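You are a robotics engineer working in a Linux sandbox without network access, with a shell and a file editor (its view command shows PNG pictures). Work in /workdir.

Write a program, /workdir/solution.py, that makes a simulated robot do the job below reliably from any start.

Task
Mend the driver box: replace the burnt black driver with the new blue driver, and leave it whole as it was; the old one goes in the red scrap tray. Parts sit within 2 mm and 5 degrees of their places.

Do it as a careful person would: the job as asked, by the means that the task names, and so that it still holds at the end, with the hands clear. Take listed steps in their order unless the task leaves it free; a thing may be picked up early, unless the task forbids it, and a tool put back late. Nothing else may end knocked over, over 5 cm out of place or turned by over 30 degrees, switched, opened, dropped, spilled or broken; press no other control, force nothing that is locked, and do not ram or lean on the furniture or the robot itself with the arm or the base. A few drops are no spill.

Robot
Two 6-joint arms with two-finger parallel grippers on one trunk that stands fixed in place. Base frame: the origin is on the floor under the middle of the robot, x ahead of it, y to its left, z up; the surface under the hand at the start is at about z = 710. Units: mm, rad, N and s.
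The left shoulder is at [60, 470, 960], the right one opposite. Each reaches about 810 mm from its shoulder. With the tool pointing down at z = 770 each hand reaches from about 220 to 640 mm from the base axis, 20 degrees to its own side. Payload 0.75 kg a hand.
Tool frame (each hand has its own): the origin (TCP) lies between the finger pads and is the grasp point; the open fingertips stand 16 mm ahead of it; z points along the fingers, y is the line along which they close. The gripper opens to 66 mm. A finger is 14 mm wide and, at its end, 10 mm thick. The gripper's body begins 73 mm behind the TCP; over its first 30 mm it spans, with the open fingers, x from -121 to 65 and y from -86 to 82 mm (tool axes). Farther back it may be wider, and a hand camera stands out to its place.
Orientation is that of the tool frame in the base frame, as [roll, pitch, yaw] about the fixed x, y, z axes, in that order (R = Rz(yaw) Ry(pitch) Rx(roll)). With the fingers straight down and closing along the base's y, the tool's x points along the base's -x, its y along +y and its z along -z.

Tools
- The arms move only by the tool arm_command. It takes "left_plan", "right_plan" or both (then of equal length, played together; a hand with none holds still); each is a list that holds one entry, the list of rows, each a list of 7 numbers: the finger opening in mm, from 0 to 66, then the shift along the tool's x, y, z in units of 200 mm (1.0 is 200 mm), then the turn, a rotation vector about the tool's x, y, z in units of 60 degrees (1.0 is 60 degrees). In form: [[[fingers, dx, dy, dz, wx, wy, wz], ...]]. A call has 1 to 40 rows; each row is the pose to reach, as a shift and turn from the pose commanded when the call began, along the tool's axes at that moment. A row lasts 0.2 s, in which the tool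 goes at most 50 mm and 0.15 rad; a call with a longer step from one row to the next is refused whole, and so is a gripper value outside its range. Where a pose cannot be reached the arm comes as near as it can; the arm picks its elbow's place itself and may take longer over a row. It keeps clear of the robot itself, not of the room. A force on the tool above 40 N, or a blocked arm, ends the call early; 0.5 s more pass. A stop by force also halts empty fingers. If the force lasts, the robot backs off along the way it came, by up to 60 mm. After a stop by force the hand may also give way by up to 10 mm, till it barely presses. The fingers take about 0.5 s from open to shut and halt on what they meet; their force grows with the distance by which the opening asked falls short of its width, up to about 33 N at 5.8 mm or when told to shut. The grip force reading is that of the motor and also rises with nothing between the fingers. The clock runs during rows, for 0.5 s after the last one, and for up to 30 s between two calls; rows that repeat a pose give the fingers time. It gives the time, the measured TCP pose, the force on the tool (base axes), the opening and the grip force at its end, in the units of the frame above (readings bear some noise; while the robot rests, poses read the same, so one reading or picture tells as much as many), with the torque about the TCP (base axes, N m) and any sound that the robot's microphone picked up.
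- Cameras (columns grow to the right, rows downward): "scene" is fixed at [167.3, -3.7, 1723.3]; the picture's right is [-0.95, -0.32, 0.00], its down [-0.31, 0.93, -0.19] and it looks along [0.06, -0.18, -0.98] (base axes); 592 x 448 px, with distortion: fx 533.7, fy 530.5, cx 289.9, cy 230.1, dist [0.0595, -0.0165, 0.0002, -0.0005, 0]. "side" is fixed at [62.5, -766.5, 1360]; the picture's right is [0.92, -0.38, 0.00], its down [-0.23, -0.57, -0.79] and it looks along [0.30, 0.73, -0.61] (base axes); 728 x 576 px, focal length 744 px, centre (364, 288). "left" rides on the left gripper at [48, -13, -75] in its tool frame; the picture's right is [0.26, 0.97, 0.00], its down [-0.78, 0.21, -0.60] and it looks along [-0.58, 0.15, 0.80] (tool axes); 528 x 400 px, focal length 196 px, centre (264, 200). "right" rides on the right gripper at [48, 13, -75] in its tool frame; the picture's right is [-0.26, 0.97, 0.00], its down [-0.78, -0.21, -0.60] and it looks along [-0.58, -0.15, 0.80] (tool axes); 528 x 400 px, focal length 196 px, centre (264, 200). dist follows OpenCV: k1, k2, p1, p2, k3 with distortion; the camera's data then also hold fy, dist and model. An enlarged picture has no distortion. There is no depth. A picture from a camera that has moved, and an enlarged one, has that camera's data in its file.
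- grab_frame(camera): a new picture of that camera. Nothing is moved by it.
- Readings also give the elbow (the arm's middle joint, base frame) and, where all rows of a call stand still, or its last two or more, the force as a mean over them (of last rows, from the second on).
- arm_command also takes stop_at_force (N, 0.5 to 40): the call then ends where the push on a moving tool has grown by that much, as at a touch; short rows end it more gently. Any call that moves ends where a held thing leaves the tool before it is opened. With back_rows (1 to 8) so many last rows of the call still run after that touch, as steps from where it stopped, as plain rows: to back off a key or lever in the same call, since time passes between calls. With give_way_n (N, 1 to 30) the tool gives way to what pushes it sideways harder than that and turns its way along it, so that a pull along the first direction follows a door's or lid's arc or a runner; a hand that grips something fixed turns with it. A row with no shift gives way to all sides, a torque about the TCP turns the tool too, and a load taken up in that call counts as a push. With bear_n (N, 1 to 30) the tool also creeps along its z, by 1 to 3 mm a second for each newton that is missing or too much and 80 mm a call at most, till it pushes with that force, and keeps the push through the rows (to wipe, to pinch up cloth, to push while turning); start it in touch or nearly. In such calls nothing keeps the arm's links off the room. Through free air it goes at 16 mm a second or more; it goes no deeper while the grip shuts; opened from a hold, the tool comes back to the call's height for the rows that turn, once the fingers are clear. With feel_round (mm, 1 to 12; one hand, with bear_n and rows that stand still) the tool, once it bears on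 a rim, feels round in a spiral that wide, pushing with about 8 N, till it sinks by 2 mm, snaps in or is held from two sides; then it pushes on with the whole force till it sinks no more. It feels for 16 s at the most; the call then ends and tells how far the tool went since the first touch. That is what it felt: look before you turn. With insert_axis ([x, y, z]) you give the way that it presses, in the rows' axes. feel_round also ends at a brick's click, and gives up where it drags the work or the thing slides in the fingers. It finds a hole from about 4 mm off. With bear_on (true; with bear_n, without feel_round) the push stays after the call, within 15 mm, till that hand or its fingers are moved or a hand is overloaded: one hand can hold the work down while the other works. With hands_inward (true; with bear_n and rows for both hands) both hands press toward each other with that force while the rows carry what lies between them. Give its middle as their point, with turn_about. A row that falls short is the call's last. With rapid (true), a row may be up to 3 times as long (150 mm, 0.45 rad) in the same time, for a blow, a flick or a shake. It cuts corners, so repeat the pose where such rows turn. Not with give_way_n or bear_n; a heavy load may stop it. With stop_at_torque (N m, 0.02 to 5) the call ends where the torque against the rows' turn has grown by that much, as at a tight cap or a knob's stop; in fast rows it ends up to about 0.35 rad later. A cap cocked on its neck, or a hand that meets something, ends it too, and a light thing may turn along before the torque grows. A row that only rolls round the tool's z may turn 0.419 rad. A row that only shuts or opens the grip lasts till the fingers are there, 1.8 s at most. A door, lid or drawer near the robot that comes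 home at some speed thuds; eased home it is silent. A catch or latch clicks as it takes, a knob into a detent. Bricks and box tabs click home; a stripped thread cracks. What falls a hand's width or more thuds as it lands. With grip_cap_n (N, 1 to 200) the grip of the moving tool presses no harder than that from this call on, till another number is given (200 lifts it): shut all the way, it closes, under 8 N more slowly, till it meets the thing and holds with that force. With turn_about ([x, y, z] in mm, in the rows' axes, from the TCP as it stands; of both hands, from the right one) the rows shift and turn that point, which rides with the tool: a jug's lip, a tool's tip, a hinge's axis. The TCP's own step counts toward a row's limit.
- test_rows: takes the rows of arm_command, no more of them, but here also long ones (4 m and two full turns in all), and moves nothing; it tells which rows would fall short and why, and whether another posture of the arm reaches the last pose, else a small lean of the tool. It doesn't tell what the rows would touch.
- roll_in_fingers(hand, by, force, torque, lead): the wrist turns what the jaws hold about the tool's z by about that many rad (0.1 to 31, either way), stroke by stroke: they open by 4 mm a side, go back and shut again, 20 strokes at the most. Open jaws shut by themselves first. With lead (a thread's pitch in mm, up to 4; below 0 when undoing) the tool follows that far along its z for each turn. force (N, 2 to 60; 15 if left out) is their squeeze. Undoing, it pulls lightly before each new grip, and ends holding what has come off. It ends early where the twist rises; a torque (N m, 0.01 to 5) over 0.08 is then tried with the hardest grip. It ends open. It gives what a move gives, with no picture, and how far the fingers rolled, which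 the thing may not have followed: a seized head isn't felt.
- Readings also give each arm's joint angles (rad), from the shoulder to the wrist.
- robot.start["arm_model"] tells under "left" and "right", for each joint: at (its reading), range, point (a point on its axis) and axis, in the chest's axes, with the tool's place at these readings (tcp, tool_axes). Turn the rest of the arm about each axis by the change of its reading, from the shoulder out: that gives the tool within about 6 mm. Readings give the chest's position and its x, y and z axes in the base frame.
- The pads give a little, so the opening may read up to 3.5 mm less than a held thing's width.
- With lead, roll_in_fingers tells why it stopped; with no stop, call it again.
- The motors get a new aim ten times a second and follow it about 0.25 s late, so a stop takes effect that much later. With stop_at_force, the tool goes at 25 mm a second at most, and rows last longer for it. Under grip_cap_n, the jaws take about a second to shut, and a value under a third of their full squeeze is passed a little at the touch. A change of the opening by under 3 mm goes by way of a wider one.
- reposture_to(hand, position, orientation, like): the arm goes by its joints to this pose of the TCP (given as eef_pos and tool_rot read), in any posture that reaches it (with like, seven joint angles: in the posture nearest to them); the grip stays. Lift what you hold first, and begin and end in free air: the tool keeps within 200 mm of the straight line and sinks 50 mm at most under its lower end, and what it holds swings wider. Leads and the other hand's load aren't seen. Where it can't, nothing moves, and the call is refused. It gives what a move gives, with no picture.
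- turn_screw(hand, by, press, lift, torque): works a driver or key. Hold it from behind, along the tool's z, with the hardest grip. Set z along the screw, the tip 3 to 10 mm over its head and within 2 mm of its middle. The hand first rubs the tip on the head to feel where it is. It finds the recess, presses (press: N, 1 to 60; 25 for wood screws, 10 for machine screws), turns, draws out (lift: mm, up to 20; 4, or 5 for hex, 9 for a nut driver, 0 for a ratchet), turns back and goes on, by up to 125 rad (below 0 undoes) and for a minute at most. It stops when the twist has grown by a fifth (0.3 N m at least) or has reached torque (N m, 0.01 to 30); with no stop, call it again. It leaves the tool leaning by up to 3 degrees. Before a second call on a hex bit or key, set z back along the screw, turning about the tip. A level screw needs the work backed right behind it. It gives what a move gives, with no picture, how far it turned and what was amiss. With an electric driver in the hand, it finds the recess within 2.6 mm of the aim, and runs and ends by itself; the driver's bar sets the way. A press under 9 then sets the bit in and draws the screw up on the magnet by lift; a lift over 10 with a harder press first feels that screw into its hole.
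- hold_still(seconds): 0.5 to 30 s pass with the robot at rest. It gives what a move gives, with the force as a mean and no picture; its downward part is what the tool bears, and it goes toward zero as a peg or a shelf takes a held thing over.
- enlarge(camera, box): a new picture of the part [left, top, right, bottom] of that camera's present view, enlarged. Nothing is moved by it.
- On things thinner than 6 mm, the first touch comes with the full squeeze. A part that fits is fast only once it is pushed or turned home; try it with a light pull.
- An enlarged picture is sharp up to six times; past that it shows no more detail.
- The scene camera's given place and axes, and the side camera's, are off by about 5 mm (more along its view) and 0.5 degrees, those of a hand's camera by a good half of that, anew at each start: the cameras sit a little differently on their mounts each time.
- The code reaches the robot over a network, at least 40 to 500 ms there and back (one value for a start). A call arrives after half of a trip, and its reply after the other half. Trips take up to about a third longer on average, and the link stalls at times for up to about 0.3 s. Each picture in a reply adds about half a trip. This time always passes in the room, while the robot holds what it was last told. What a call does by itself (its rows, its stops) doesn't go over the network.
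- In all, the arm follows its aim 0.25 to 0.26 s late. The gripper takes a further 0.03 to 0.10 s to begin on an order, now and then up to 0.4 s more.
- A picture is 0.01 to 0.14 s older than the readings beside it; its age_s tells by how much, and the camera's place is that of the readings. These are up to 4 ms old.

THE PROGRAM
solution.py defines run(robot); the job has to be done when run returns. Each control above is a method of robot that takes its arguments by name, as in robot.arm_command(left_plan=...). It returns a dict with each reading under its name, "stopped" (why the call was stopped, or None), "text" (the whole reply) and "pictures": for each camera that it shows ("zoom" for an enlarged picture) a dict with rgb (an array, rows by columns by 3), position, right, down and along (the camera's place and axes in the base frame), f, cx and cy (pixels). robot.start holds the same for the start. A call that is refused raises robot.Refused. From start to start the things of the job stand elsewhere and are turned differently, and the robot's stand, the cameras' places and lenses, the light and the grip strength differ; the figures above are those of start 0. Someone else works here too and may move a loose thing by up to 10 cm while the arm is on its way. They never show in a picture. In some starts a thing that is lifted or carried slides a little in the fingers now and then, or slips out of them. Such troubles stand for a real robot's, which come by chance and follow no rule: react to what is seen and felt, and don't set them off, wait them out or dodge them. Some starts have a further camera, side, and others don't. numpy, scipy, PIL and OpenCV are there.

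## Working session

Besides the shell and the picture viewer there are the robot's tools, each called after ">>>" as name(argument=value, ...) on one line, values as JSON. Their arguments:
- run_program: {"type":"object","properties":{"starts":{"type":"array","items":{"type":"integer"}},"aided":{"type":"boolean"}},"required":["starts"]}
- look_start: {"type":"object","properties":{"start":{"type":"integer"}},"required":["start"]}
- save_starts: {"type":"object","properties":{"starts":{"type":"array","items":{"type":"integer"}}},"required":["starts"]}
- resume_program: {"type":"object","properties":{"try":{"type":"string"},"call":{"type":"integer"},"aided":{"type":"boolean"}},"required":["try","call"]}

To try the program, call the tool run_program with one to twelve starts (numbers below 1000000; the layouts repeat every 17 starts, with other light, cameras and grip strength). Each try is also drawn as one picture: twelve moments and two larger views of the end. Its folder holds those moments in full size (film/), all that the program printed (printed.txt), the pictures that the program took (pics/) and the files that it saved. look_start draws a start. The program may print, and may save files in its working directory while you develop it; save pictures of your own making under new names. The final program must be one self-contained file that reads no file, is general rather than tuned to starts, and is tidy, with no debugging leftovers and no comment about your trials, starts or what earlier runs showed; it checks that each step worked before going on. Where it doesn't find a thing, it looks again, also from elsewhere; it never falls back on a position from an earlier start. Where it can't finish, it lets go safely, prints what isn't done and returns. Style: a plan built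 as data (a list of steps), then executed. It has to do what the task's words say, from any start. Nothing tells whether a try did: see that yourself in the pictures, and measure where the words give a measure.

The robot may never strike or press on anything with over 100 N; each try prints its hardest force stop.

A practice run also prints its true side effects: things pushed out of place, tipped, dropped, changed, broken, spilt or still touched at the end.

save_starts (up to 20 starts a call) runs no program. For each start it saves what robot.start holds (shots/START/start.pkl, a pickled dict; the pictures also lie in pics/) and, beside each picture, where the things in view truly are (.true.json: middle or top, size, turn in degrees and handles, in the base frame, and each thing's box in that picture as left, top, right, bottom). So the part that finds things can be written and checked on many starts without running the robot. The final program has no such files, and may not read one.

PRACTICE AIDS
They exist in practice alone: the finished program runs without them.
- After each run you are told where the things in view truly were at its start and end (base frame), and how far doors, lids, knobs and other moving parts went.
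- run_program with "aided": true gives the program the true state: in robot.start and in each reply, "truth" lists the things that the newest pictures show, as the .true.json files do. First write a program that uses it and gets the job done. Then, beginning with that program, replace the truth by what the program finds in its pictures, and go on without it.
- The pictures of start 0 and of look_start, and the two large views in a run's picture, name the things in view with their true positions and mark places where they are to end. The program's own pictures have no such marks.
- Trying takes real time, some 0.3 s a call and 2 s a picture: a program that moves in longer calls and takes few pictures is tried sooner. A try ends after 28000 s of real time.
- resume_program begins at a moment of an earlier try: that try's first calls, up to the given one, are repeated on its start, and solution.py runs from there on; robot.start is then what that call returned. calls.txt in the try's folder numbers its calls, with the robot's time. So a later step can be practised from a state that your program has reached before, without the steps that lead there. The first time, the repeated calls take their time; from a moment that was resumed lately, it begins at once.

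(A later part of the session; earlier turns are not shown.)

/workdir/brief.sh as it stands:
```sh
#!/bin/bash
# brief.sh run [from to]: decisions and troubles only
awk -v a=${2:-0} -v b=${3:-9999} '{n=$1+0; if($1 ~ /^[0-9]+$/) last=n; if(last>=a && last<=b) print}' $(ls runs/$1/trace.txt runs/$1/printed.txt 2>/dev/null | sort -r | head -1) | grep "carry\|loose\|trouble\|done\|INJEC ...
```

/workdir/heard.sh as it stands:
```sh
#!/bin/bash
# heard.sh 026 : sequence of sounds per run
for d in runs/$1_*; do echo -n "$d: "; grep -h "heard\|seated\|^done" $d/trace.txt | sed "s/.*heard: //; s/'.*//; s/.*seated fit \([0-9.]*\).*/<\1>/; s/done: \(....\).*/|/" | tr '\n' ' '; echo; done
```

>>> run_program(starts=[144,145,146,147,148,149,150,151,152], aided=false)

```text
start 144: the program ran to its end; ended at 271 s after 114 calls; force stops 0; side effects: none; picture: runs/029_start144/film.png
truly, at the start (base frame, mm): blue driver middle [455.0, -3.0, 768.0], turned -90.0 degrees; blue driver middle [455.0, -41.0, 768.0], turned -90.0 degrees; blue driver middle [563.0, -56.0, 722.0], turned -75.0 degrees; blue driver middle [455.0, -117.0, 768.0], turned -90.0 degrees; white slotted hood middle [455.0, -60.0, 770.0], turned -90.0 degrees; burnt black driver middle [455.0, -79.0, 768.0], turned -90.0 degrees; red scrap tray top [405.0, -260.0, 714.0], turned -90.0 degrees; green spares tray middle [405.0, 130.0, 714.0], turned -90.0 degrees; stepper driver box middle [455.0, -60.0, 736.0], turned -90.0 degrees; red scrap tray middle [405.0, -260.0, 722.0], turned -90.0 degrees
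truly, at the end (base frame, mm): blue driver middle [455.0, -3.0, 768.0], turned -90.0 degrees; blue driver middle [455.0, -41.0, 768.0], turned -90.0 degrees; blue driver middle [455.0, -79.0, 767.0], turned -90.0 degrees; blue driver middle [455.0, -117.0, 768.0], turned -90.0 degrees; white slotted hood middle [455.0, -60.0, 770.0], turned -90.0 degrees; burnt black driver middle [403.0, -261.0, 726.0], turned -91.0 degrees; red scrap tray top [405.0, -260.0, 714.0], turned -90.0 degrees; red scrap tray middle [405.0, -260.0, 722.0], turned -90.0 degrees; green spares tray middle [405.0, 130.0, 714.0], turned -90.0 degrees; stepper driver box middle [455.0, -60.0, 736.0], turned -90.0 degrees
trouble: the box is not where it was
calls 114 pics 42 robot time 271.1 real 393 cpu 64

start 145: the program ran to its end; ended at 334 s after 133 calls; force stops 0; side effects: none; picture: runs/029_start145/film.png
truly, at the start (base frame, mm): blue driver middle [455.0, -3.0, 768.0], turned -90.0 degrees; blue driver middle [455.0, -41.0, 768.0], turned -90.0 degrees; blue driver middle [496.0, 109.0, 726.0], turned -106.0 degrees; blue driver middle [455.0, -117.0, 768.0], turned -90.0 degrees; white slotted hood middle [455.0, -60.0, 770.0], turned -90.0 degrees; burnt black driver middle [455.0, -79.0, 768.0], turned -90.0 degrees; red scrap tray top [405.0, -260.0, 714.0], turned -90.0 degrees; red scrap tray middle [405.0, -260.0, 722.0], turned -90.0 degrees; stepper driver box middle [455.0, -60.0, 736.0], turned -90.0 degrees; green spares tray middle [477.0, 137.0, 714.0], turned -84.0 degrees; leaflet middle [710.0, -7.0, 843.0], turned -72.0 degrees
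truly, at the end (base frame, mm): blue driver middle [455.0, -3.0, 768.0], turned -90.0 degrees; blue driver middle [455.0, -41.0, 768.0], turned -90.0 degrees; blue driver middle [455.0, -79.0, 767.0], turned -90.0 degrees; blue driver middle [455.0, -117.0, 768.0], turned -90.0 degrees; white slotted hood middle [455.0, -60.0, 770.0], turned -90.0 degrees; burnt black driver middle [401.0, -258.0, 726.0], turned -92.0 degrees; red scrap tray top [405.0, -260.0, 714.0], turned -90.0 degrees; red scrap tray middle [405.0, -260.0, 722.0], turned -90.0 degrees; green spares tray middle [477.0, 137.0, 714.0], turned -84.0 degrees; stepper driver box middle [455.0, -60.0, 736.0], turned -90.0 degrees
calls 133 pics 48 robot time 333.5 real 463 cpu 91

start 146: the program ran to its end; ended at 450 s after 168 calls; force stops 0; side effects: none; picture: runs/029_start146/film.png
truly, at the start (base frame, mm): blue driver middle [405.0, 147.0, 768.0], turned -90.0 degrees; blue driver middle [405.0, 109.0, 768.0], turned -90.0 degrees; blue driver middle [504.0, 247.0, 722.0], turned 32.0 degrees; blue driver middle [405.0, 33.0, 768.0], turned -90.0 degrees; white slotted hood middle [405.0, 90.0, 770.0], turned -90.0 degrees; burnt black driver middle [405.0, 71.0, 768.0], turned -90.0 degrees; red scrap tray top [355.0, -110.0, 714.0], turned -90.0 degrees; green spares tray middle [355.0, 280.0, 714.0], turned -90.0 degrees; red scrap tray middle [355.0, -110.0, 722.0], turned -90.0 degrees; stepper driver box middle [405.0, 90.0, 736.0], turned -90.0 degrees
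truly, at the end (base frame, mm): blue driver middle [406.0, 146.0, 768.0], turned -90.0 degrees; blue driver middle [406.0, 108.0, 768.0], turned -90.0 degrees; blue driver middle [406.0, 70.0, 767.0], turned -90.0 degrees; blue driver middle [406.0, 32.0, 768.0], turned -90.0 degrees; white slotted hood middle [406.0, 89.0, 770.0], turned -90.0 degrees; burnt black driver middle [372.0, -109.0, 726.0], turned -156.0 degrees; red scrap tray top [355.0, -110.0, 714.0], turned -90.0 degrees; green spares tray middle [355.0, 280.0, 714.0], turned -90.0 degrees; red scrap tray middle [355.0, -110.0, 722.0], turned -90.0 degrees; stepper driver box middle [406.0, 89.0, 736.0], turned -90.0 degrees
trouble: the new driver is not where it was
trouble: the left arm stopped: stopped in row 9 (left hand): the held thing left the tool; the commanded pose is now the measured one
trouble: the hood slipped out of the fingers
calls 168 pics 62 robot time 449.8 real 592 cpu 125

start 147: the program ran to its end; ended at 279 s after 126 calls; force stops 0; side effects: none; picture: runs/029_start147/film.png
truly, at the start (base frame, mm): blue driver middle [455.0, 47.0, 768.0], turned -90.0 degrees; blue driver middle [455.0, 9.0, 768.0], turned -90.0 degrees; blue driver middle [497.0, -148.0, 722.0], turned 172.0 degrees; blue driver middle [455.0, -67.0, 768.0], turned -90.0 degrees; white slotted hood middle [455.0, -10.0, 770.0], turned -90.0 degrees; burnt black driver middle [455.0, -29.0, 768.0], turned -90.0 degrees; red scrap tray top [405.0, -210.0, 714.0], turned -90.0 degrees; red scrap tray middle [405.0, -210.0, 722.0], turned -90.0 degrees; stepper driver box middle [455.0, -10.0, 736.0], turned -90.0 degrees; green spares tray middle [405.0, 180.0,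 714.0], turned -90.0 degrees
truly, at the end (base frame, mm): blue driver middle [455.0, 47.0, 768.0], turned -90.0 degrees; blue driver middle [455.0, 9.0, 768.0], turned -90.0 degrees; blue driver middle [455.0, -29.0, 767.0], turned -90.0 degrees; blue driver middle [456.0, -67.0, 768.0], turned -90.0 degrees; white slotted hood middle [455.0, -10.0, 770.0], turned -90.0 degrees; burnt black driver middle [402.0, -208.0, 726.0], turned -121.0 degrees; red scrap tray top [405.0, -210.0, 714.0], turned -90.0 degrees; red scrap tray middle [405.0, -210.0, 722.0], turned -90.0 degrees; green spares tray middle [405.0, 180.0, 714.0], turned -90.0 degrees
calls 126 pics 45 robot time 279.2 real 410 cpu 69

start 148: the program ran to its end; ended at 293 s after 123 calls; force stops 0; side effects: none; picture: runs/029_start148/film.png
truly, at the start (base frame, mm): blue driver middle [355.0, 97.0, 768.0], turned -90.0 degrees; blue driver middle [355.0, 59.0, 768.0], turned -90.0 degrees; blue driver middle [455.0, 139.0, 722.0], turned -45.0 degrees; blue driver middle [355.0, -17.0, 768.0], turned -90.0 degrees; white slotted hood middle [355.0, 40.0, 770.0], turned -90.0 degrees; burnt black driver middle [355.0, 21.0, 768.0], turned -90.0 degrees; red scrap tray top [305.0, -160.0, 714.0], turned -90.0 degrees; red scrap tray middle [305.0, -160.0, 722.0], turned -90.0 degrees; stepper driver box middle [355.0, 40.0, 736.0], turned -90.0 degrees; green spares tray middle [305.0, 230.0, 714.0], turned -90.0 degrees; leaflet middle [629.0, -51.0, 843.0], turned -98.0 degrees
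truly, at the end (base frame, mm): blue driver middle [355.0, 97.0, 768.0], turned -90.0 degrees; blue driver middle [355.0, 59.0, 768.0], turned -90.0 degrees; blue driver middle [355.0, 21.0, 767.0], turned -90.0 degrees; blue driver middle [355.0, -17.0, 768.0], turned -90.0 degrees; white slotted hood middle [355.0, 40.0, 770.0], turned -90.0 degrees; burnt black driver middle [304.0, -157.0, 726.0], turned -119.0 degrees; red scrap tray top [305.0, -160.0, 714.0], turned -90.0 degrees; green spares tray middle [305.0, 230.0, 714.0], turned -90.0 degrees; red scrap tray middle [305.0, -160.0, 722.0], turned -90.0 degrees; stepper driver box middle [355.0, 40.0, 736.0], turned -90.0 degrees
calls 123 pics 43 robot time 292.6 real 411 cpu 75

start 149: the program ran to its end; ended at 298 s after 135 calls; force stops 0; side effects: none; picture: runs/029_start149/film.png
truly, at the start (base frame, mm): blue driver middle [455.0, -53.0, 768.0], turned -90.0 degrees; blue driver middle [455.0, -91.0, 768.0], turned -90.0 degrees; blue driver middle [555.0, 23.0, 722.0], turned 77.0 degrees; blue driver middle [455.0, -167.0, 768.0], turned -90.0 degrees; white slotted hood middle [455.0, -110.0, 770.0], turned -90.0 degrees; burnt black driver middle [455.0, -129.0, 768.0], turned -90.0 degrees; red scrap tray top [405.0, -310.0, 714.0], turned -90.0 degrees; red scrap tray middle [405.0, -310.0, 722.0], turned -90.0 degrees; green spares tray middle [405.0, 80.0, 714.0], turned -90.0 degrees; stepper driver box middle [455.0, -110.0, 736.0], turned -90.0 degrees; leaflet middle [774.0, -189.0, 843.0], turned -87.0 degrees
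truly, at the end (base frame, mm): blue driver middle [455.0, -53.0, 768.0], turned -90.0 degrees; blue driver middle [455.0, -91.0, 768.0], turned -90.0 degrees; blue driver middle [455.0, -129.0, 767.0], turned -90.0 degrees; blue driver middle [455.0, -167.0, 768.0], turned -90.0 degrees; white slotted hood middle [455.0, -110.0, 770.0], turned -90.0 degrees; burnt black driver middle [404.0, -305.0, 726.0], turned -90.0 degrees; red scrap tray top [405.0, -310.0, 714.0], turned -90.0 degrees; red scrap tray middle [405.0, -310.0, 722.0], turned -90.0 degrees; stepper driver box middle [455.0, -110.0, 736.0], turned -90.0 degrees; green spares tray middle [405.0, 80.0, 714.0], turned -90.0 degrees
calls 135 pics 45 robot time 298.0 real 403 cpu 66

start 150: the program ran to its end; ended at 310 s after 131 calls; force stops 0; side effects: none; picture: runs/029_start150/film.png
truly, at the start (base frame, mm): blue driver middle [405.0, -3.0, 768.0], turned -90.0 degrees; blue driver middle [405.0, -41.0, 768.0], turned -90.0 degrees; blue driver middle [463.0, 144.0, 722.0], turned -170.0 degrees; blue driver middle [405.0, -117.0, 768.0], turned -90.0 degrees; white slotted hood middle [405.0, -60.0, 770.0], turned -90.0 degrees; burnt black driver middle [405.0, -79.0, 768.0], turned -90.0 degrees; red scrap tray top [355.0, -260.0, 714.0], turned -90.0 degrees; green spares tray middle [355.0, 130.0, 714.0], turned -90.0 degrees; stepper driver box middle [405.0, -60.0, 736.0], turned -90.0 degrees; red scrap tray middle [355.0, -260.0, 722.0], turned -90.0 degrees; leaflet middle [658.0, -169.0, 843.0], turned -91.0 degrees
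truly, at the end (base frame, mm): blue driver middle [405.0, -3.0, 768.0], turned -90.0 degrees; blue driver middle [405.0, -41.0, 768.0], turned -90.0 degrees; blue driver middle [405.0, -79.0, 767.0], turned -90.0 degrees; blue driver middle [405.0, -117.0, 768.0], turned -90.0 degrees; white slotted hood middle [405.0, -60.0, 770.0], turned -90.0 degrees; burnt black driver middle [357.0, -259.0, 726.0], turned -90.0 degrees; red scrap tray top [355.0, -260.0, 714.0], turned -90.0 degrees; red scrap tray middle [355.0, -260.0, 722.0], turned -90.0 degrees; green spares tray middle [355.0, 130.0, 714.0], turned -90.0 degrees; stepper driver box middle [405.0, -60.0, 736.0], turned -90.0 degrees
calls 131 pics 46 robot time 309.4 real 412 cpu 71

start 151: the program ran to its end; ended at 372 s after 156 calls; force stops 0; side effects: none; picture: runs/029_start151/film.png
truly, at the start (base frame, mm): blue driver middle [355.0, -3.0, 768.0], turned -90.0 degrees; blue driver middle [355.0, -41.0, 768.0], turned -90.0 degrees; blue driver middle [460.0, 126.0, 722.0], turned -84.0 degrees; blue driver middle [355.0, -117.0, 768.0], turned -90.0 degrees; white slotted hood middle [355.0, -60.0, 770.0], turned -90.0 degrees; burnt black driver middle [355.0, -79.0, 768.0], turned -90.0 degrees; red scrap tray top [305.0, -260.0, 714.0], turned -90.0 degrees; stepper driver box middle [355.0, -60.0, 736.0], turned -90.0 degrees; green spares tray middle [305.0, 130.0, 714.0], turned -90.0 degrees; leaflet middle [607.0, 49.0, 843.0], turned -93.0 degrees; red scrap tray middle [305.0, -260.0, 722.0], turned -90.0 degrees
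truly, at the end (base frame, mm): blue driver middle [355.0, -3.0, 768.0], turned -90.0 degrees; blue driver middle [355.0, -41.0, 768.0], turned -90.0 degrees; blue driver middle [355.0, -79.0, 767.0], turned -90.0 degrees; blue driver middle [355.0, -117.0, 768.0], turned -90.0 degrees; white slotted hood middle [355.0, -60.0, 770.0], turned -90.0 degrees; burnt black driver middle [306.0, -260.0, 726.0], turned -90.0 degrees; red scrap tray top [305.0, -260.0, 714.0], turned -90.0 degrees; red scrap tray middle [305.0, -260.0, 722.0], turned -90.0 degrees; green spares tray middle [305.0, 130.0, 714.0], turned -90.0 degrees; stepper driver box middle [355.0, -60.0, 736.0], turned -90.0 degrees
trouble: the right arm stopped: stopped in row 7 (right hand): the held thing left the tool; the commanded pose is now the measured one
trouble: the hood slipped out of the fingers
calls 156 pics 57 robot time 372.1 real 501 cpu 101

start 152: the program ran to its end; ended at 226 s after 107 calls; force stops 0; side effects: none; picture: runs/029_start152/film.png
truly, at the start (base frame, mm): blue driver middle [305.0, -3.0, 768.0], turned -90.0 degrees; blue driver middle [305.0, -41.0, 768.0], turned -90.0 degrees; blue driver middle [338.0, 117.0, 722.0], turned -21.0 degrees; blue driver middle [305.0, -117.0, 768.0], turned -90.0 degrees; white slotted hood middle [305.0, -60.0, 770.0], turned -90.0 degrees; burnt black driver middle [305.0, -79.0, 768.0], turned -90.0 degrees; red scrap tray top [255.0, -260.0, 714.0], turned -90.0 degrees; red scrap tray middle [255.0, -260.0, 722.0], turned -90.0 degrees; stepper driver box middle [305.0, -60.0, 736.0], turned -90.0 degrees; green spares tray middle [255.0, 130.0, 714.0], turned -90.0 degrees; leaflet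 middle [595.0, 6.0, 843.0], turned -87.0 degrees
truly, at the end (base frame, mm): blue driver middle [305.0, -3.0, 768.0], turned -90.0 degrees; blue driver middle [305.0, -41.0, 768.0], turned -90.0 degrees; blue driver middle [305.0, -79.0, 767.0], turned -90.0 degrees; blue driver middle [305.0, -117.0, 768.0], turned -90.0 degrees; white slotted hood middle [305.0, -60.0, 770.0], turned -90.0 degrees; burnt black driver middle [256.0, -250.0, 726.0], turned -91.0 degrees; red scrap tray top [255.0, -260.0, 714.0], turned -90.0 degrees; red scrap tray middle [255.0, -260.0, 722.0], turned -90.0 degrees; green spares tray middle [255.0, 130.0, 714.0], turned -90.0 degrees; stepper driver box middle [305.0, -60.0, 736.0], turned -90.0 degrees
calls 107 pics 39 robot time 226.0 real 332 cpu 54
```

```bash
cd /workdir; ./heard.sh 029; ./brief.sh 029_start144; echo; ./brief.sh 029_start146 ; echo; ./brief.sh 029_start151
```

```text
runs/029_start144: | pop | | pop | snap <0.85> | snap | | 
runs/029_start145: | pop | | pop | snap <0.84> | snap | | 
runs/029_start146: | pop | | pop | snap <0.83> | snap | | 
runs/029_start147: | pop | | pop | snap <0.85> | snap | | 
runs/029_start148: | pop | | pop | snap <0.87> | snap | | 
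runs/029_start149: | pop | | pop | snap <0.88> | snap | | 
runs/029_start150: | pop | | pop | snap <0.80> | snap | | 
runs/029_start151: | pop | | pop | snap <0.74> | snap | | 
runs/029_start152: | pop | | pop | snap <0.93> | snap | | 
20  62.2 loose new driver scene True (558 -49 710 y16 t0) []
done: find the box, the trays and the new driver
20  62.2 carry hood right grasp (-0 2 34 y90 t170) firm True to (520 -264 710 y180 t0) True
[28] ['heard: pop'] None
30  84.8 carry hood right grasp (0 3 34 y90 t170) firm True to (520 -264 710 y180 t0) True
38 100.1 loose hood right True (522 -264 710 y180 t0) []
done: take the hood off and set it down
done: find the burnt driver
40 106.0 carry burnt driver right grasp (1 0 30 y-0 t180) firm True to (400 -255 714 y0 t0) True
[53] ['heard: pop'] None
54 134.3 carry burnt driver right grasp (1 0 30 y0 t180) firm True to (400 -255 714 y0 t0) True
62 148.2 loose burnt driver right True (396 -255 714 y1 t0) []
done: put the burnt driver in the scrap tray
62 148.2 carry new driver right grasp (-4 0 31 y-0 t155) firm True to (450 -73 755 y0 t0) True
64 154.0 loose new driver right True (558 -48 710 y16 t0) []
66 156.6 loose new driver right True (557 -47 710 y16 t0) []
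73 166.8 carry new driver right grasp (-4 -0 30 y-0 t155) firm True to (450 -73 755 y0 t0) True
[80] ['heard: snap'] None
done: plug the new driver in
84 187.5 carry hood right grasp (-0 2 34 y90 t170) firm True to (450 -54 752 y-180 t0) True
86 194.6 loose hood right True (526 -270 710 y179 t0) []
88 197.4 loose hood right True (526 -270 710 y179 t0) []
93 205.1 carry hood right grasp (0 2 34 y90 t171) firm True to (450 -54 752 y-180 t0) True
trouble: the box is not where it was
99 224.3 carry hood right grasp (0 2 34 y90 t171) firm True to (449 -54 752 y-180 t0) True
[109] ['heard: snap'] None
done: put the hood back
done: move the hands clear
calls 114 pics 42 robot time 271.1 real 393 cpu 64

21  72.0 loose new driver scene True (502 246 710 y122 t0) []
done: find the box, the trays and the new driver
21  72.0 carry hood left grasp (0 0 34 y-90 t180) firm True to (296 123 710 y180 t0) True
[34] ['heard: pop'] None
41 112.7 carry hood left grasp (0 -2 34 y-90 t180) firm True to (296 123 710 y180 t0) True
49 129.4 loose hood left True (299 126 710 y180 t0) []
done: take the hood off and set it down
done: find the burnt driver
51 136.3 carry burnt driver left grasp (-4 0 31 y180 t150) firm True to (350 -115 714 y-60 t0) True
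[61] ['heard: pop'] None
62 158.2 carry burnt driver left grasp (-4 0 31 y180 t150) firm True to (350 -115 714 y-60 t0) True
64 163.3 carry burnt driver left grasp (-4 0 31 y180 t150) firm True to (365 -110 714 y-66 t0) True
72 177.7 loose burnt driver left True (368 -110 714 y-66 t0) []
done: put the burnt driver in the scrap tray
72 177.7 carry new driver left grasp (1 0 30 y-0 t180) firm True to (401 69 755 y-0 t0) True
76 183.4 loose new driver left False (502 246 710 y122 t0) []
trouble: the new driver is not where it was
83 205.5 loose new driver scene True (505 177 710 y130 t0) []
89 229.0 carry new driver left grasp (1 0 30 y-0 t180) firm True to (402 68 755 y-0 t0) True
92 246.0 loose new driver left True (505 178 710 y130 t0) []
94 248.9 loose new driver left True (504 178 710 y130 t0) []
99 257.7 carry new driver left grasp (1 0 29 y-0 t179) firm True to (402 68 755 y-0 t0) True
[109] ['heard: snap'] None
done: plug the new driver in
113 286.4 carry hood left grasp (0 0 34 y-90 t180) firm True to (402 87 752 y180 t0) True
115 293.1 loose hood left True (300 127 710 y180 t0) []
117 296.2 loose hood left True (300 127 710 y180 t0) []
128 314.6 carry hood left grasp (0 3 34 y-90 t179) firm True to (402 87 752 y180 t0) True
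[129] [] stopped in row 9 (left hand): the held thing left the tool; the commanded pose is now the measured one
trouble: the left arm stopped: stopped in row 9 (left hand): the held thing left the tool; the commanded pose is now the measured one
trouble: the hood slipped out of the fingers
135 334.0 loose hood scene True (298 120 710 y164 t0) []
141 379.1 carry hood left grasp (0 2 34 y-90 t170) firm True to (402 87 752 y180 t0) True
144 396.0 loose hood left True (300 118 710 y164 t0) []
146 399.3 loose hood left True (300 118 710 y164 t0) []
151 408.2 carry hood left grasp (0 1 33 y-90 t170) firm True to (402 87 752 y180 t0) True
[163] ['heard: snap'] None
done: put the hood back
done: move the hands clear
calls 168 pics 62 robot time 449.8 real 592 cpu 125

20  60.8 loose new driver scene True (462 118 710 y5 t0) []
done: find the box, the trays and the new driver
20  60.8 carry hood right grasp (0 0 34 y90 t180) firm True to (461 -241 710 y0 t0) True
[27] ['heard: pop'] None
33  86.7 carry hood right grasp (0 0 34 y90 t179) firm True to (461 -241 710 y0 t0) True
[34] [] stopped in row 7 (right hand): the held thing left the tool; the commanded pose is now the measured one
trouble: the right arm stopped: stopped in row 7 (right hand): the held thing left the tool; the commanded pose is now the measured one
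trouble: the hood slipped out of the fingers
39  97.2 loose hood scene True (362 -72 759 y-1 t10) []
47 131.5 carry hood right grasp (0 0 34 y-90 t180) firm True to (426 -276 710 y0 t0) True
49 142.9 loose hood right True (359 -69 759 y-1 t12) []
51 145.5 loose hood right True (358 -71 759 y-0 t12) []
58 156.8 carry hood right grasp (0 1 45 y-90 t178) firm True to (426 -276 710 y0 t0) True
66 171.2 loose hood right True (428 -276 710 y1 t0) []
done: take the hood off and set it down
done: find the burnt driver
69 177.5 carry burnt driver right grasp (2 0 31 y180 t175) firm True to (305 -265 714 y0 t0) True
[83] ['heard: pop'] None
84 208.9 carry burnt driver right grasp (2 0 31 y180 t175) firm True to (305 -265 714 y0 t0) True
92 222.0 loose burnt driver right True (307 -264 714 y-0 t0) []
done: put the burnt driver in the scrap tray
92 222.0 carry new driver left grasp (-2 0 31 y180 t165) firm True to (251 4 710 y180 t0) False
95 236.0 loose new driver left True (466 124 710 y6 t0) []
97 238.6 loose new driver left True (465 124 710 y6 t0) []
102 246.2 carry new driver left grasp (-3 -0 31 y-180 t165) firm True to (251 -31 710 y180 t0) False
110 264.4 loose new driver left True (257 -34 710 y180 t0) []
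110 264.4 carry new driver right grasp (-1 0 31 y-0 t170) firm True to (356 -85 755 y-0 t0) True
113 278.5 loose new driver right True (256 -43 710 y178 t0) []
115 280.5 loose new driver right True (255 -42 710 y178 t0) []
120 287.6 carry new driver right grasp (-2 -0 31 y-0 t170) firm True to (356 -85 755 y-0 t0) True
[127] ['heard: snap'] None
done: plug the new driver in
131 310.8 carry hood right grasp (0 0 34 y-90 t180) firm True to (356 -66 752 y-0 t0) True
133 317.4 loose hood right True (446 -369 710 y1 t0) []
133 317.4 carry hood right grasp (0 0 34 y-90 t180) firm True to (356 -66 752 y-0 t0) True
135 328.1 loose hood right True (444 -368 710 y1 t0) []
137 330.4 loose hood right True (444 -367 710 y1 t0) []
142 337.7 carry hood right grasp (-0 0 34 y-90 t180) firm True to (356 -66 752 y-0 t0) True
[151] ['heard: snap'] None
done: put the hood back
done: move the hands clear
calls 156 pics 57 robot time 372.1 real 501 cpu 101
```

```bash
cd /workdir; cat src/c_models.py src/d_kinematics.py src/e_hand.py
```

```text
# ---------------------------------------------------------------- the things of the job (mm)

TABLE_Z = 710.0
BOARD_Z = TABLE_Z + 42.0
TRAY_FLOOR = 4.0
SLOTS = (-57.0, -19.0, 19.0, 57.0)
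SEAT_Z = 3.0
PIN_LENGTH = 5.9
SINK_MIDDLE = 1.05
DRIVER_HEIGHT = 24.75
HOOD_HEIGHT = 35.0


def driver_blocks(burnt=False, pins=True):
    """A driver stands on the tips of its pins; its yellow end points along -x."""
    sink, board = (DARK, DARK) if burnt else (BLUE, RED)
    blocks = [(-11.95, 11.95, -9, 9, 8.4, 9.9, board, True),
              (-11.95, -6.85, -9, 9, 9.9, 9.95, YELLOW, True),
              (-11, -7.4, -1.8, 1.8, 9.9, 11.2, SCREEN, False),
              (-5.85, 7.95, -6.46, 6.46, 9.9, 13.4, sink, True)]
    blocks += [(-5.85, 7.95, y - 0.68, y + 0.68, 13.4, DRIVER_HEIGHT, sink, True) for y in np.linspace(-5.78, 5.78, 5)]
    for y in (-6.35, 6.35):
        blocks.append((-10.2, 10.2, y - 1.27, y + 1.27, PIN_LENGTH, 8.4, DARK, True))
        if pins:
            blocks.append((-9.3, 9.3, y - 0.4, y + 0.4, 0, PIN_LENGTH, SCREEN, False))
    return blocks


def placed(blocks, x, y, z):
    return [tuple(np.add(b[:6], (x, x, y, y, z, z))) + b[6:] for b in blocks]


@lru_cache
def box_shape(drivers):
    """The box's origin is the middle of its board. drivers: "good", "unknown" or None for each slot."""
    blocks = [(-55, 55, -100, 100, -42, -1.6, METAL, False), (-49.8, 49.8, -94.6, 94.6, -1.6, 0, GREEN, True)]
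    blocks += [(-20.2, 20.2, y - 2.35, y + 2.35, 0, 8.2, DARK, True) for y in (-78.8, 78.8)]
    for y, driver in zip(SLOTS, drivers):
        slot = [(-18.1, -12.95, -9.6, 9.6, 0, 0.05, YELLOW, True),
                (33.15, 43.05, -13, 3.9, 0, 8.75, WHITE, True),
                (34, 43, 8, 17, 0, 11.3, SCREEN, False)]
        slot += [(-11.5, 11.5, row - 2.3, row + 2.3, 0, 8.55, DARK, True) for row in (-6.35, 6.35)]
        if driver == "unknown":
            slot.append((-12.5, 12.5, -9.5, 9.5, 8.6, SEAT_Z + DRIVER_HEIGHT, SCREEN, False))
        elif driver:
            slot += placed(driver_blocks(pins=False), 0, 0, SEAT_Z)
        blocks += placed(slot, 0, y, 0)
    return Shape(blocks)


def hood_blocks(slots=True):
    """The hood stands on its open side, with its slotted top up."""
    x, y, z = 21.6, 82.6, HOOD_HEIGHT - 2.4
    blocks = [(-24, 24, -85, 85, z, HOOD_HEIGHT, WHITE, True), (-x, x, -y, y, z - 0.03, z, SHADE, False)]
    for side in (-1, 1):
        blocks += [(*sorted((side * x, side * 24)), -85, 85, 0, z, WHITE, True),
                   (-x, x, *sorted((side * y, side * 85)), 0, z, WHITE, True),
                   (side * x - 0.03, side * x + 0.03, -y, y, 0.03, z, SHADE, False),
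                   (-x, x, side * y - 0.03, side * y + 0.03, 0.03, z, SHADE, False)]
    return blocks + [(-15, 15, y - 2, y + 2, z - 0.06, HOOD_HEIGHT + 0.03, HOLE, slots) for y in range(-70, 71, 10)]


def finger_shape(opening, material=DARK):
    """The last 30 mm of both fingers, about the point between their pads."""
    hulls = []
    for side in (-1, 1):
        corners = []
        for back in (0, 30):
            front, rear = 4.94 + 0.19 * back, -4.94 - 0.36 * back
            inner, outer = opening / 2 - 0.17 + 0.106 * back, opening / 2 + 1.51 + 0.458 * back
            outline = ((front, inner), (front, outer), (rear, outer), (rear, inner))
            corners += [(x, side * (y + 0.011 * x), 16 - back + 0.043 * x) for x, y in outline]
        edges = [(i, (i + 1) % 4) for i in range(4)] + [(i, i + 4) for i in range(4)]
        hulls.append((np.array(corners), material, edges))
    return Shape(hulls=hulls)


def finger_screen(opening):
    """All that the fingers may hide from their own camera."""
    hulls = []
    for side in (-1, 1):
        corners = []
        for back, inner, outer, front, rear in ((-0.6, -0.6, 2.2, 5.4, -5.6), (30, 2.2, 16.5, 11.2, -17),
                                                (45, 3.5, 36, 19, -40), (70, 5, 50, 24, -70)):
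            corners += [(x, side * (opening / 2 + y), 16 - back) for x in (front, rear) for y in (inner, outer)]
        hulls += [(np.array(corners[k:k + 8]), SCREEN, []) for k in (0, 4, 8)]
    return Shape(hulls=hulls)


def tray_shape(x, y, height):
    walls = [(s * x - 1.5, s * x + 1.5, -y, y, 0, height, METAL, False) for s in (-1, 1)]
    walls += [(-x, x, s * y - 1.5, s * y + 1.5, 0, height, METAL, False) for s in (-1, 1)]
    return Shape(walls + [(-x, x, -y, y, 0, TRAY_FLOOR, METAL, False)])


SCRAP_TRAY = tray_shape(48.5, 53.5, 25)
SPARES_TRAY = tray_shape(38.5, 43.5, 9)
PLATFORM = Shape([(-500, 188, -999, 999, TABLE_Z, 835, NOTHING, False)])
NEW_DRIVER = Shape(driver_blocks(), spacing=0.5)
BURNT_DRIVER = Shape(driver_blocks(burnt=True), spacing=0.5)
HOOD = Shape(hood_blocks())
CLOSED_BOX = Shape(box_shape((None,) * 4).blocks + hood_blocks())
OUTLINES = {HOOD: Shape(hood_blocks(slots=False)),
            CLOSED_BOX: Shape(box_shape((None,) * 4).blocks + hood_blocks(slots=False))}


def ring(x, y, z):
    return [(x, y, z), (-x, y, z), (-x, -y, z), (x, -y, z), (x, y, z)]


def on_leaflet(*points):
    """Points of the leaflet's sheet, each given by how far it is to the left and up from the middle of its foot."""
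    return [(up * np.sin(LEAFLET_LEAN), left, up * np.cos(LEAFLET_LEAN)) for left, up in points]


LEAFLET_LEAN = 0.468
BOX_PATTERN = pattern(GREEN, [[(28, -90, 0), (-45, -90, 0), (-45, 90, 0), (28, 90, 0)], [(-32, -85, 0), (-32, 85, 0)],
                              [(47, -90, 0), (47, 90, 0)]],
                      [ring(60, 105, 0), ring(14, 76, HOOD_HEIGHT), [(38, -62, 7), (38, 60, 7)]])
HOOD_PATTERN = pattern(BUSY, [ring(21, 83, HOOD_HEIGHT), ring(21, 83, 14)], [ring(48, 108, 14)], 9.0)
SCRAP_PATTERN = pattern(RED, [ring(44, 49, 25), ring(30, 35, 14)], [ring(60, 65, 25), ring(60, 65, 0)], 8.0)
SPARES_PATTERN = pattern(GREEN, [ring(35, 40, 7), ring(20, 25, 7)], [ring(47, 52, 7)], 8.0)
LEAFLET_PATTERN = pattern(
    GREEN, [on_leaflet((178, 215), (90, 188)), on_leaflet((165, 232), (85, 212)), on_leaflet((42, 212), (-46, 187)),
            on_leaflet((-88, 207), (-178, 183)), on_leaflet((174, 82), (48, 43), (28, 86)),
            on_leaflet((-18, 29), (-183, 29), (-183, 104), (-18, 104), (-18, 29))],
    [on_leaflet((195, 150), (-195, 150)), on_leaflet((195, 285), (-195, 285)), on_leaflet((3, 15), (3, 130)),
     on_leaflet((155, 110), (55, 82)), on_leaflet((-35, 66), (-170, 66)), on_leaflet((190, 45), (90, 15)),
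     on_leaflet((200, 20), (200, 270)), on_leaflet((-202, 20), (-202, 270))])
LEAFLET = Shape(hulls=[(np.array([(x, y, z) for x, z in ((-12, 0), (134, 285), (200, 0)) for y in (-220, 220)]),
                        NOTHING, [])])


def resting(blocks, axis, degrees):
    """A part's pose when it has rolled over by an angle and lies on a level surface."""
    R = turn(np.radians(degrees) * np.eye(3)[axis])
    corners = np.array([corner for b in blocks for corner in product(b[0:2], b[2:4], b[4:6])])
    middle = R @ (corners.min(0) + corners.max(0)) / 2
    return pose((*-middle[:2], -(corners @ R[2]).min()), R)


DRIVER_STOPS = [resting(driver_blocks(), *roll) for roll in ((0, 0), (0, 99.7), (0, -99.7), (1, 105), (1, -112.3))]
DRIVER_RESTS = DRIVER_STOPS + [resting(driver_blocks(), *roll) for roll in [*product((0, 1), (-74, 74)), (0, 180)]]
DRIVER_LEANS = [resting(driver_blocks(), *roll) for roll in ((0, 15), (0, -15), (1, 20), (1, -20))]
HOOD_STOPS = [resting(hood_blocks(), 0, degrees) for degrees in (0, 90, -90)]
HOOD_ROLLS = [resting(hood_blocks(), 1, degrees) for degrees in range(0, 360, 30)]
HOOD_RESTS = HOOD_STOPS + HOOD_ROLLS[3::3]


# ---------------------------------------------------------------- the arms' kinematics

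DOWN = np.diag([-1.0, 1.0, -1.0])


def pointing_down(heading=0.0, tilt=0.0):
    """A tool orientation: the hand camera looks along heading, and tilt swings the fingers that way too."""
    return turn((0, 0, heading)) @ DOWN @ turn((0, -tilt, 0))


class Chain:
    """An arm with a ball wrist, elbow up. Its joints: swing, shoulder, elbow, forearm roll, wrist, hand roll."""

    FLANGE = turn((0, -np.pi / 2, 0)) @ DOWN

    def __init__(self, start, side):
        model = start["arm_model"][side]
        chest = pose(start["chest position"], np.array(start["chest axes"], float).T)
        _, shoulder, _, elbow, _, wrist, _ = apply(chest, model["point"])
        self.shoulder = shoulder
        self.upper_arm, self.forearm = length(elbow - shoulder), length(wrist - elbow)
        self.hand = length(apply(chest, model["tcp"]) - wrist)
        self.most_bend, self.most_roll = model["range"][5][1], model["range"][6][1]
        self.most_dip = np.arcsin((shoulder - elbow)[2] / self.upper_arm) + model["range"][1][1] - model["at"][1]

    def span(self, T):
        return T[..., :3, 3] - self.hand * T[..., :3, 2] - self.shoulder

    def joints(self, T):
        """The joint angles for one tool pose or an array of them."""
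        x, y, z = np.moveaxis(self.span(T), -1, 0)
        a, b = self.upper_arm, self.forearm
        elbow = np.arccos(np.clip((x * x + y * y + z * z - a * a - b * b) / (2 * a * b), -1, 0.9995))
        swing = np.arctan2(y, x)
        shoulder = -np.arctan2(z, np.hypot(x, y)) - np.arctan2(b * np.sin(elbow), a + b * np.cos(elbow))
        forearm = Rotation.from_euler("ZY", np.stack([swing, shoulder + elbow], -1)).as_matrix()
        M = np.swapaxes(forearm, -1, -2) @ T[..., :3, :3] @ self.FLANGE.T
        wrist = np.arctan2(M[..., 1, 0], -M[..., 2, 0]), np.arccos(np.clip(M[..., 0, 0], -1, 1))
        return np.stack([swing, shoulder, elbow, *wrist, np.arctan2(M[..., 0, 1], M[..., 0, 2])], -1)

    def forward(self, joints):
        """The tool's pose and its Jacobian (mm, rad)."""
        R, point, axes, points = np.eye(3), self.shoulder, [], []
        links = (0, self.upper_arm, self.forearm, 0, 0, self.hand)
        for axis, angle, link in zip(np.eye(3)[[2, 1, 1, 0, 1, 0]], joints, links):
            axes.append(R @ axis)
            points.append(point)
            R = R @ turn(axis * angle)
            point = point + link * R[:, 0]
        return pose(point, R @ self.FLANGE), np.hstack([np.cross(axes, point - np.array(points)), axes]).T

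    def strain(self, T):
        """0 for an easy pose, 1 at the bounds of what the arm does well, more beyond them."""
        span = np.linalg.norm(self.span(T), axis=-1)
        _, dip, _, twist, bend, roll = np.moveaxis(self.joints(T), -1, 0)
        full = self.upper_arm + self.forearm
        return np.max([(span - full + 66) / 52, (290 - span) / 80, (dip - self.most_dip + 0.25) / 0.22,
                       (np.abs(twist) - 0.8) / 0.7, (0.7 - bend) / 0.4, (bend - self.most_bend + 0.4) / 0.28,
                       (np.abs(roll) - self.most_roll + 0.6) / 0.42, np.zeros_like(span)], axis=0)


# ---------------------------------------------------------------- one arm with its gripper and camera

OPEN, SHUT = 66.0, 0.0


class Trouble(Exception):
    """Something did not go as meant."""


def backed(T, distance):
    """The fingers' pose moved as nearly upward as it can be without moving along their closing line."""
    up = UP - T[2, 1] * T[:3, 1]
    return shifted(T, distance * up / length(up))


class Hand:
    """Moves the fingers to poses in the room as the hand's own camera sees it.

    The joints are soft and stick, so each rests somewhere in a band about its aim. The middles and widths of the
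    bands are learnt from the readings, and the aim runs ahead of each joint by what that joint lags.
    misgivings are poses at which something has failed, and which are therefore chosen less readily.
    """

    USUAL_FINGERS = pose((3.7, 0.0, -1.5))
    HALF_BANDS = np.array([3.0, 20.0, 5.0, 3.5, 5.5, 3.5]) * 1e-3
    STIFFNESS = np.array([100.0, 150.0, 170.0, 80.0, 80.0, 15.0]) * 1e3

    def __init__(self, robot, side):
        self.robot, self.side = robot, side
        self.chain = Chain(robot.start, side)
        self.take_readings(robot.start)
        self.camera = View(robot.start["pictures"][side]).carried(inverse(self.reading))
        self.aim = self.reading.copy()
        self.opening = min(OPEN, self.width)
        self.fingers, self.finger_views = self.USUAL_FINGERS, []
        self.bias = np.zeros(6)
        self.play = np.stack([np.zeros(6), self.HALF_BANDS], 1)
        self.doubt = np.array([np.diag([0.02, 0.2 * half]) ** 2 for half in self.HALF_BANDS])
        self.heard = ""
        self.misgivings = []

    def take_readings(self, reply):
        own = {key[len(self.side) + 1:]: value for key, value in reply.items() if key.startswith(self.side + "_")}
        self.reading = pose(own["eef_pos"], Rotation.from_euler("xyz", own["tool_rot"]).as_matrix())
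        self.width, self.upthrust = own["grip_width"], own["ft_force"][2]

    @property
    def joints(self):
        return self.chain.joints(self.reading)

    @property
    def latched(self):
        """Whether, of the sounds of a catch, that of its taking was heard last."""
        return self.heard.rfind("snap") > self.heard.rfind("pop")

    @property
    def pose(self):
        """Where the fingers are in the room: the reading, put right by what the camera has shown."""
        return self.as_seen(self.reading)

    def holds(self, grasp):
        return self.width > grasp.width - 5

    def as_seen(self, reading):
        return nudged(reading @ self.fingers, self.bias)

    def as_read(self, T):
        """What the arm reads with the fingers at a pose, or at each of an array of poses."""
        T = np.array(T)
        T[..., :3, :3] = turn(-self.bias[3:]) @ T[..., :3, :3]
        T[..., :3, 3] -= self.bias[:3]
        return T @ inverse(self.fingers)

    def correct(self, change):
        """Take in that the fingers, and all that their camera has just shown, really lie off by a change."""
        self.bias = twist_between(self.reading @ self.fingers, change @ self.pose)

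    def picture(self, points=None):
        """A view in the tool's frame; with points, an enlarged one of the part that holds them. The arm creeps on
        a little after a move, so the camera's place also renews the reading."""
        if points is None:
            view = View(self.robot.grab_frame(camera=self.side)["pictures"][self.side])
        else:
            view = View(enlarged(self.robot, self.side, self.camera.carried(self.pose @ inverse(self.fingers)), points))
        self.reading = view.frame @ inverse(self.camera.frame)
        return view.carried(inverse(self.reading))

    def look(self, points=None):
        view = self.picture(points).carried(self.pose @ inverse(self.fingers))
        view.screens = [(finger_screen(self.width), self.pose)]
        return view

    def find_fingers(self):
        """The camera sits a little differently each time; pictures of the open fingers before several
        backgrounds tell how. Each call adds one."""
        shape, usual = finger_shape(OPEN), self.USUAL_FINGERS
        outline = apply(self.pose @ inverse(self.fingers) @ usual, list(product((-18, 14), (-48, 48), (-12, 26))))
        self.finger_views.append(self.picture(outline))
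        shifts = np.array(list(product(np.arange(-10.0, 11.0), repeat=3)))
        contrast = sum(edge_contrast(shape, usual, view, shifts, 1.0) for view in self.finger_views)
        fits = []
        for _ in range(6):
            shift = shifts[contrast.argmax()]
            contrast[np.abs(shifts - shift).max(1) < 2.5] = -np.inf
            fits.append(fit_shape(shape, shifted(usual, shift), self.finger_views, (1.5, 1, 0.6, 0.6),
                                  [3] * 3 + [0.003] * 3))
        fit = max(fits, key=lambda fit: fit.share)
        if fit.share > 0.6:
            self.fingers = fit.pose

    def command(self, control, **arguments):
        try:
            reply = control(**arguments)
        except self.robot.Refused as refusal:
            raise Trouble(f"the {self.side} arm refuses: {refusal}") from None
        self.take_readings(reply)
        self.heard += str(reply.get("heard", ""))
        return reply

    def send(self, aims, opening):
        """Command a string of aims, cut into such rows and calls as the robot takes."""
        rows = [T for A, B in zip([self.aim] + aims, aims) for T in between(A, B, 48.0, 0.145)]
        self.opening = float(opening)
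        for first in range(0, len(rows), 40):
            batch = rows[first:first + 40]
            steps = [inverse(self.aim) @ aim for aim in batch]
            plan = [[self.opening, *(s[:3, 3] / 200).tolist(), *(turn_vector(s) / np.radians(60)).tolist()]
                    for s in steps]
            reply = self.command(self.robot.arm_command, **{self.side + "_plan": [plan]})
            self.aim = batch[-1]
            stopped = reply["stopped"] or "out of reach" in reply["text"] and "cannot reach that far"
            if stopped:
                self.aim = self.reading
                angles = Rotation.from_matrix(self.aim[:3, :3]).as_euler("xyz")
                self.command(self.robot.reposture_to, hand=self.side, position=self.aim[:3, 3].tolist(),
                             orientation=angles.tolist())
                raise Trouble(f"the {self.side} arm stopped: {stopped}")

    def aim_for(self, reading, heading, force=0.0):
        """The aim that brings the joints, each moving one way (heading), to a reading against a downward force."""
        J = self.chain.forward(self.chain.joints(reading))[1]
        return nudged(reading, J @ (heading * self.play[:, 1] - self.play[:, 0] + J[2] * force / self.STIFFNESS))

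    def move(self, *poses, opening=None, pace=40.0, touching=False):
        """Go through poses in straight lines, by pace (mm) a row."""
        last, setout, upthrust = self.reading, self.joints, self.upthrust
        heading, extreme, aims = np.zeros(6), setout, []
        for goal in map(self.as_read, poses):
            for T in between(last, goal, pace, min(0.13, pace / 150)):
                joints = self.chain.joints(T)
                turned = np.abs(joints - extreme) > 1e-3
                heading = np.where(turned, np.sign(joints - extreme), heading)
                extreme = np.where(turned, joints, extreme)
                aims.append(self.aim_for(T, heading))
            last = goal
        self.send(aims + aims[-1:] * (1 if pace < 15 else 3), self.opening if opening is None else opening)
        if not touching and self.upthrust < max(upthrust, 3) + 4:
            self.learn_play(heading, length(self.joints - setout))

    def push(self, goal, force):
        """Slowly build up a force (N, upward) on what holds the fingers at or short of a pose."""
        reading = self.as_read(goal)
        heading = np.clip((self.chain.joints(raised(reading, np.sign(force))) - self.chain.joints(reading)) / 3e-4, -1, 1)
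        aims = between(self.aim, self.aim_for(reading, heading, force), 2.5, 0.02)
        self.send(aims + aims[-1:], self.opening)

    def learn_play(self, heading, travel):
        lag = self.joints - self.chain.joints(self.aim)
        for j in range(6):
            self.doubt[j] += np.diag([0.03 * travel + 3e-4, 0.1 * travel * self.HALF_BANDS[j] + 1e-4]) ** 2
            sense = np.array([1.0, -heading[j]])
            noise = 3e-3 + (0 if heading[j] else self.play[j, 1])
            gain = self.doubt[j] @ sense / (sense @ self.doubt[j] @ sense + noise ** 2)
            self.play[j] += gain * (lag[j] - sense @ self.play[j])
            self.doubt[j] -= np.outer(gain, sense @ self.doubt[j])
        self.play[:, 1] = np.clip(self.play[:, 1], 0.6 * self.HALF_BANDS, 1.6 * self.HALF_BANDS)

    def descend(self, goal):
        """Come down to a pose, again if the sticking joints leave the fingers off it. A light touch at the
        very end does no harm."""
        lead, free = np.zeros(3), max(self.upthrust, 1.5)
        for misses in range(4):
            if misses:
                self.move(backed(goal, 14), pace=8)
            self.move(shifted(goal, lead), pace=5)
            miss, touching = (self.pose - goal)[:3, 3], self.upthrust > free + 5
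            if touching and (miss[2] > 4 or length(miss[:2]) > 3):
                self.move(backed(goal, 40), pace=10, touching=True)
                raise Trouble(f"the {self.side} fingers meet something on their way down")
            if length(miss * (1, 1, 0.6 * (not touching))) < 1.5:
                return
            lead = np.clip(lead - 0.7 * miss * (1, 1, not touching), -3, 3)

    def ease(self):
        """Stop pushing: aim each joint at the middle of its band, where it gives way to both sides alike."""
        self.move(self.pose, pace=10, touching=True)

    def grip(self, opening):
        self.send([self.aim] * 4, opening)


def enlarged(robot, camera, view, points):
    """A sharper picture of the part of a camera's view that holds the points."""
    pixels = np.clip(view.project(points)[0], 0, view.size)
    share = np.clip((np.ptp(pixels, axis=0) / view.size).max(), 1 / 6, 0.95)
    half = np.floor(share * view.size / 2)
    middle = np.round(np.clip((pixels.min(0) + pixels.max(0)) / 2, half, view.size - half))
    return robot.enlarge(camera=camera, box=[int(v) for v in np.r_[middle - half, middle + half]])["pictures"]["zoom"]
```

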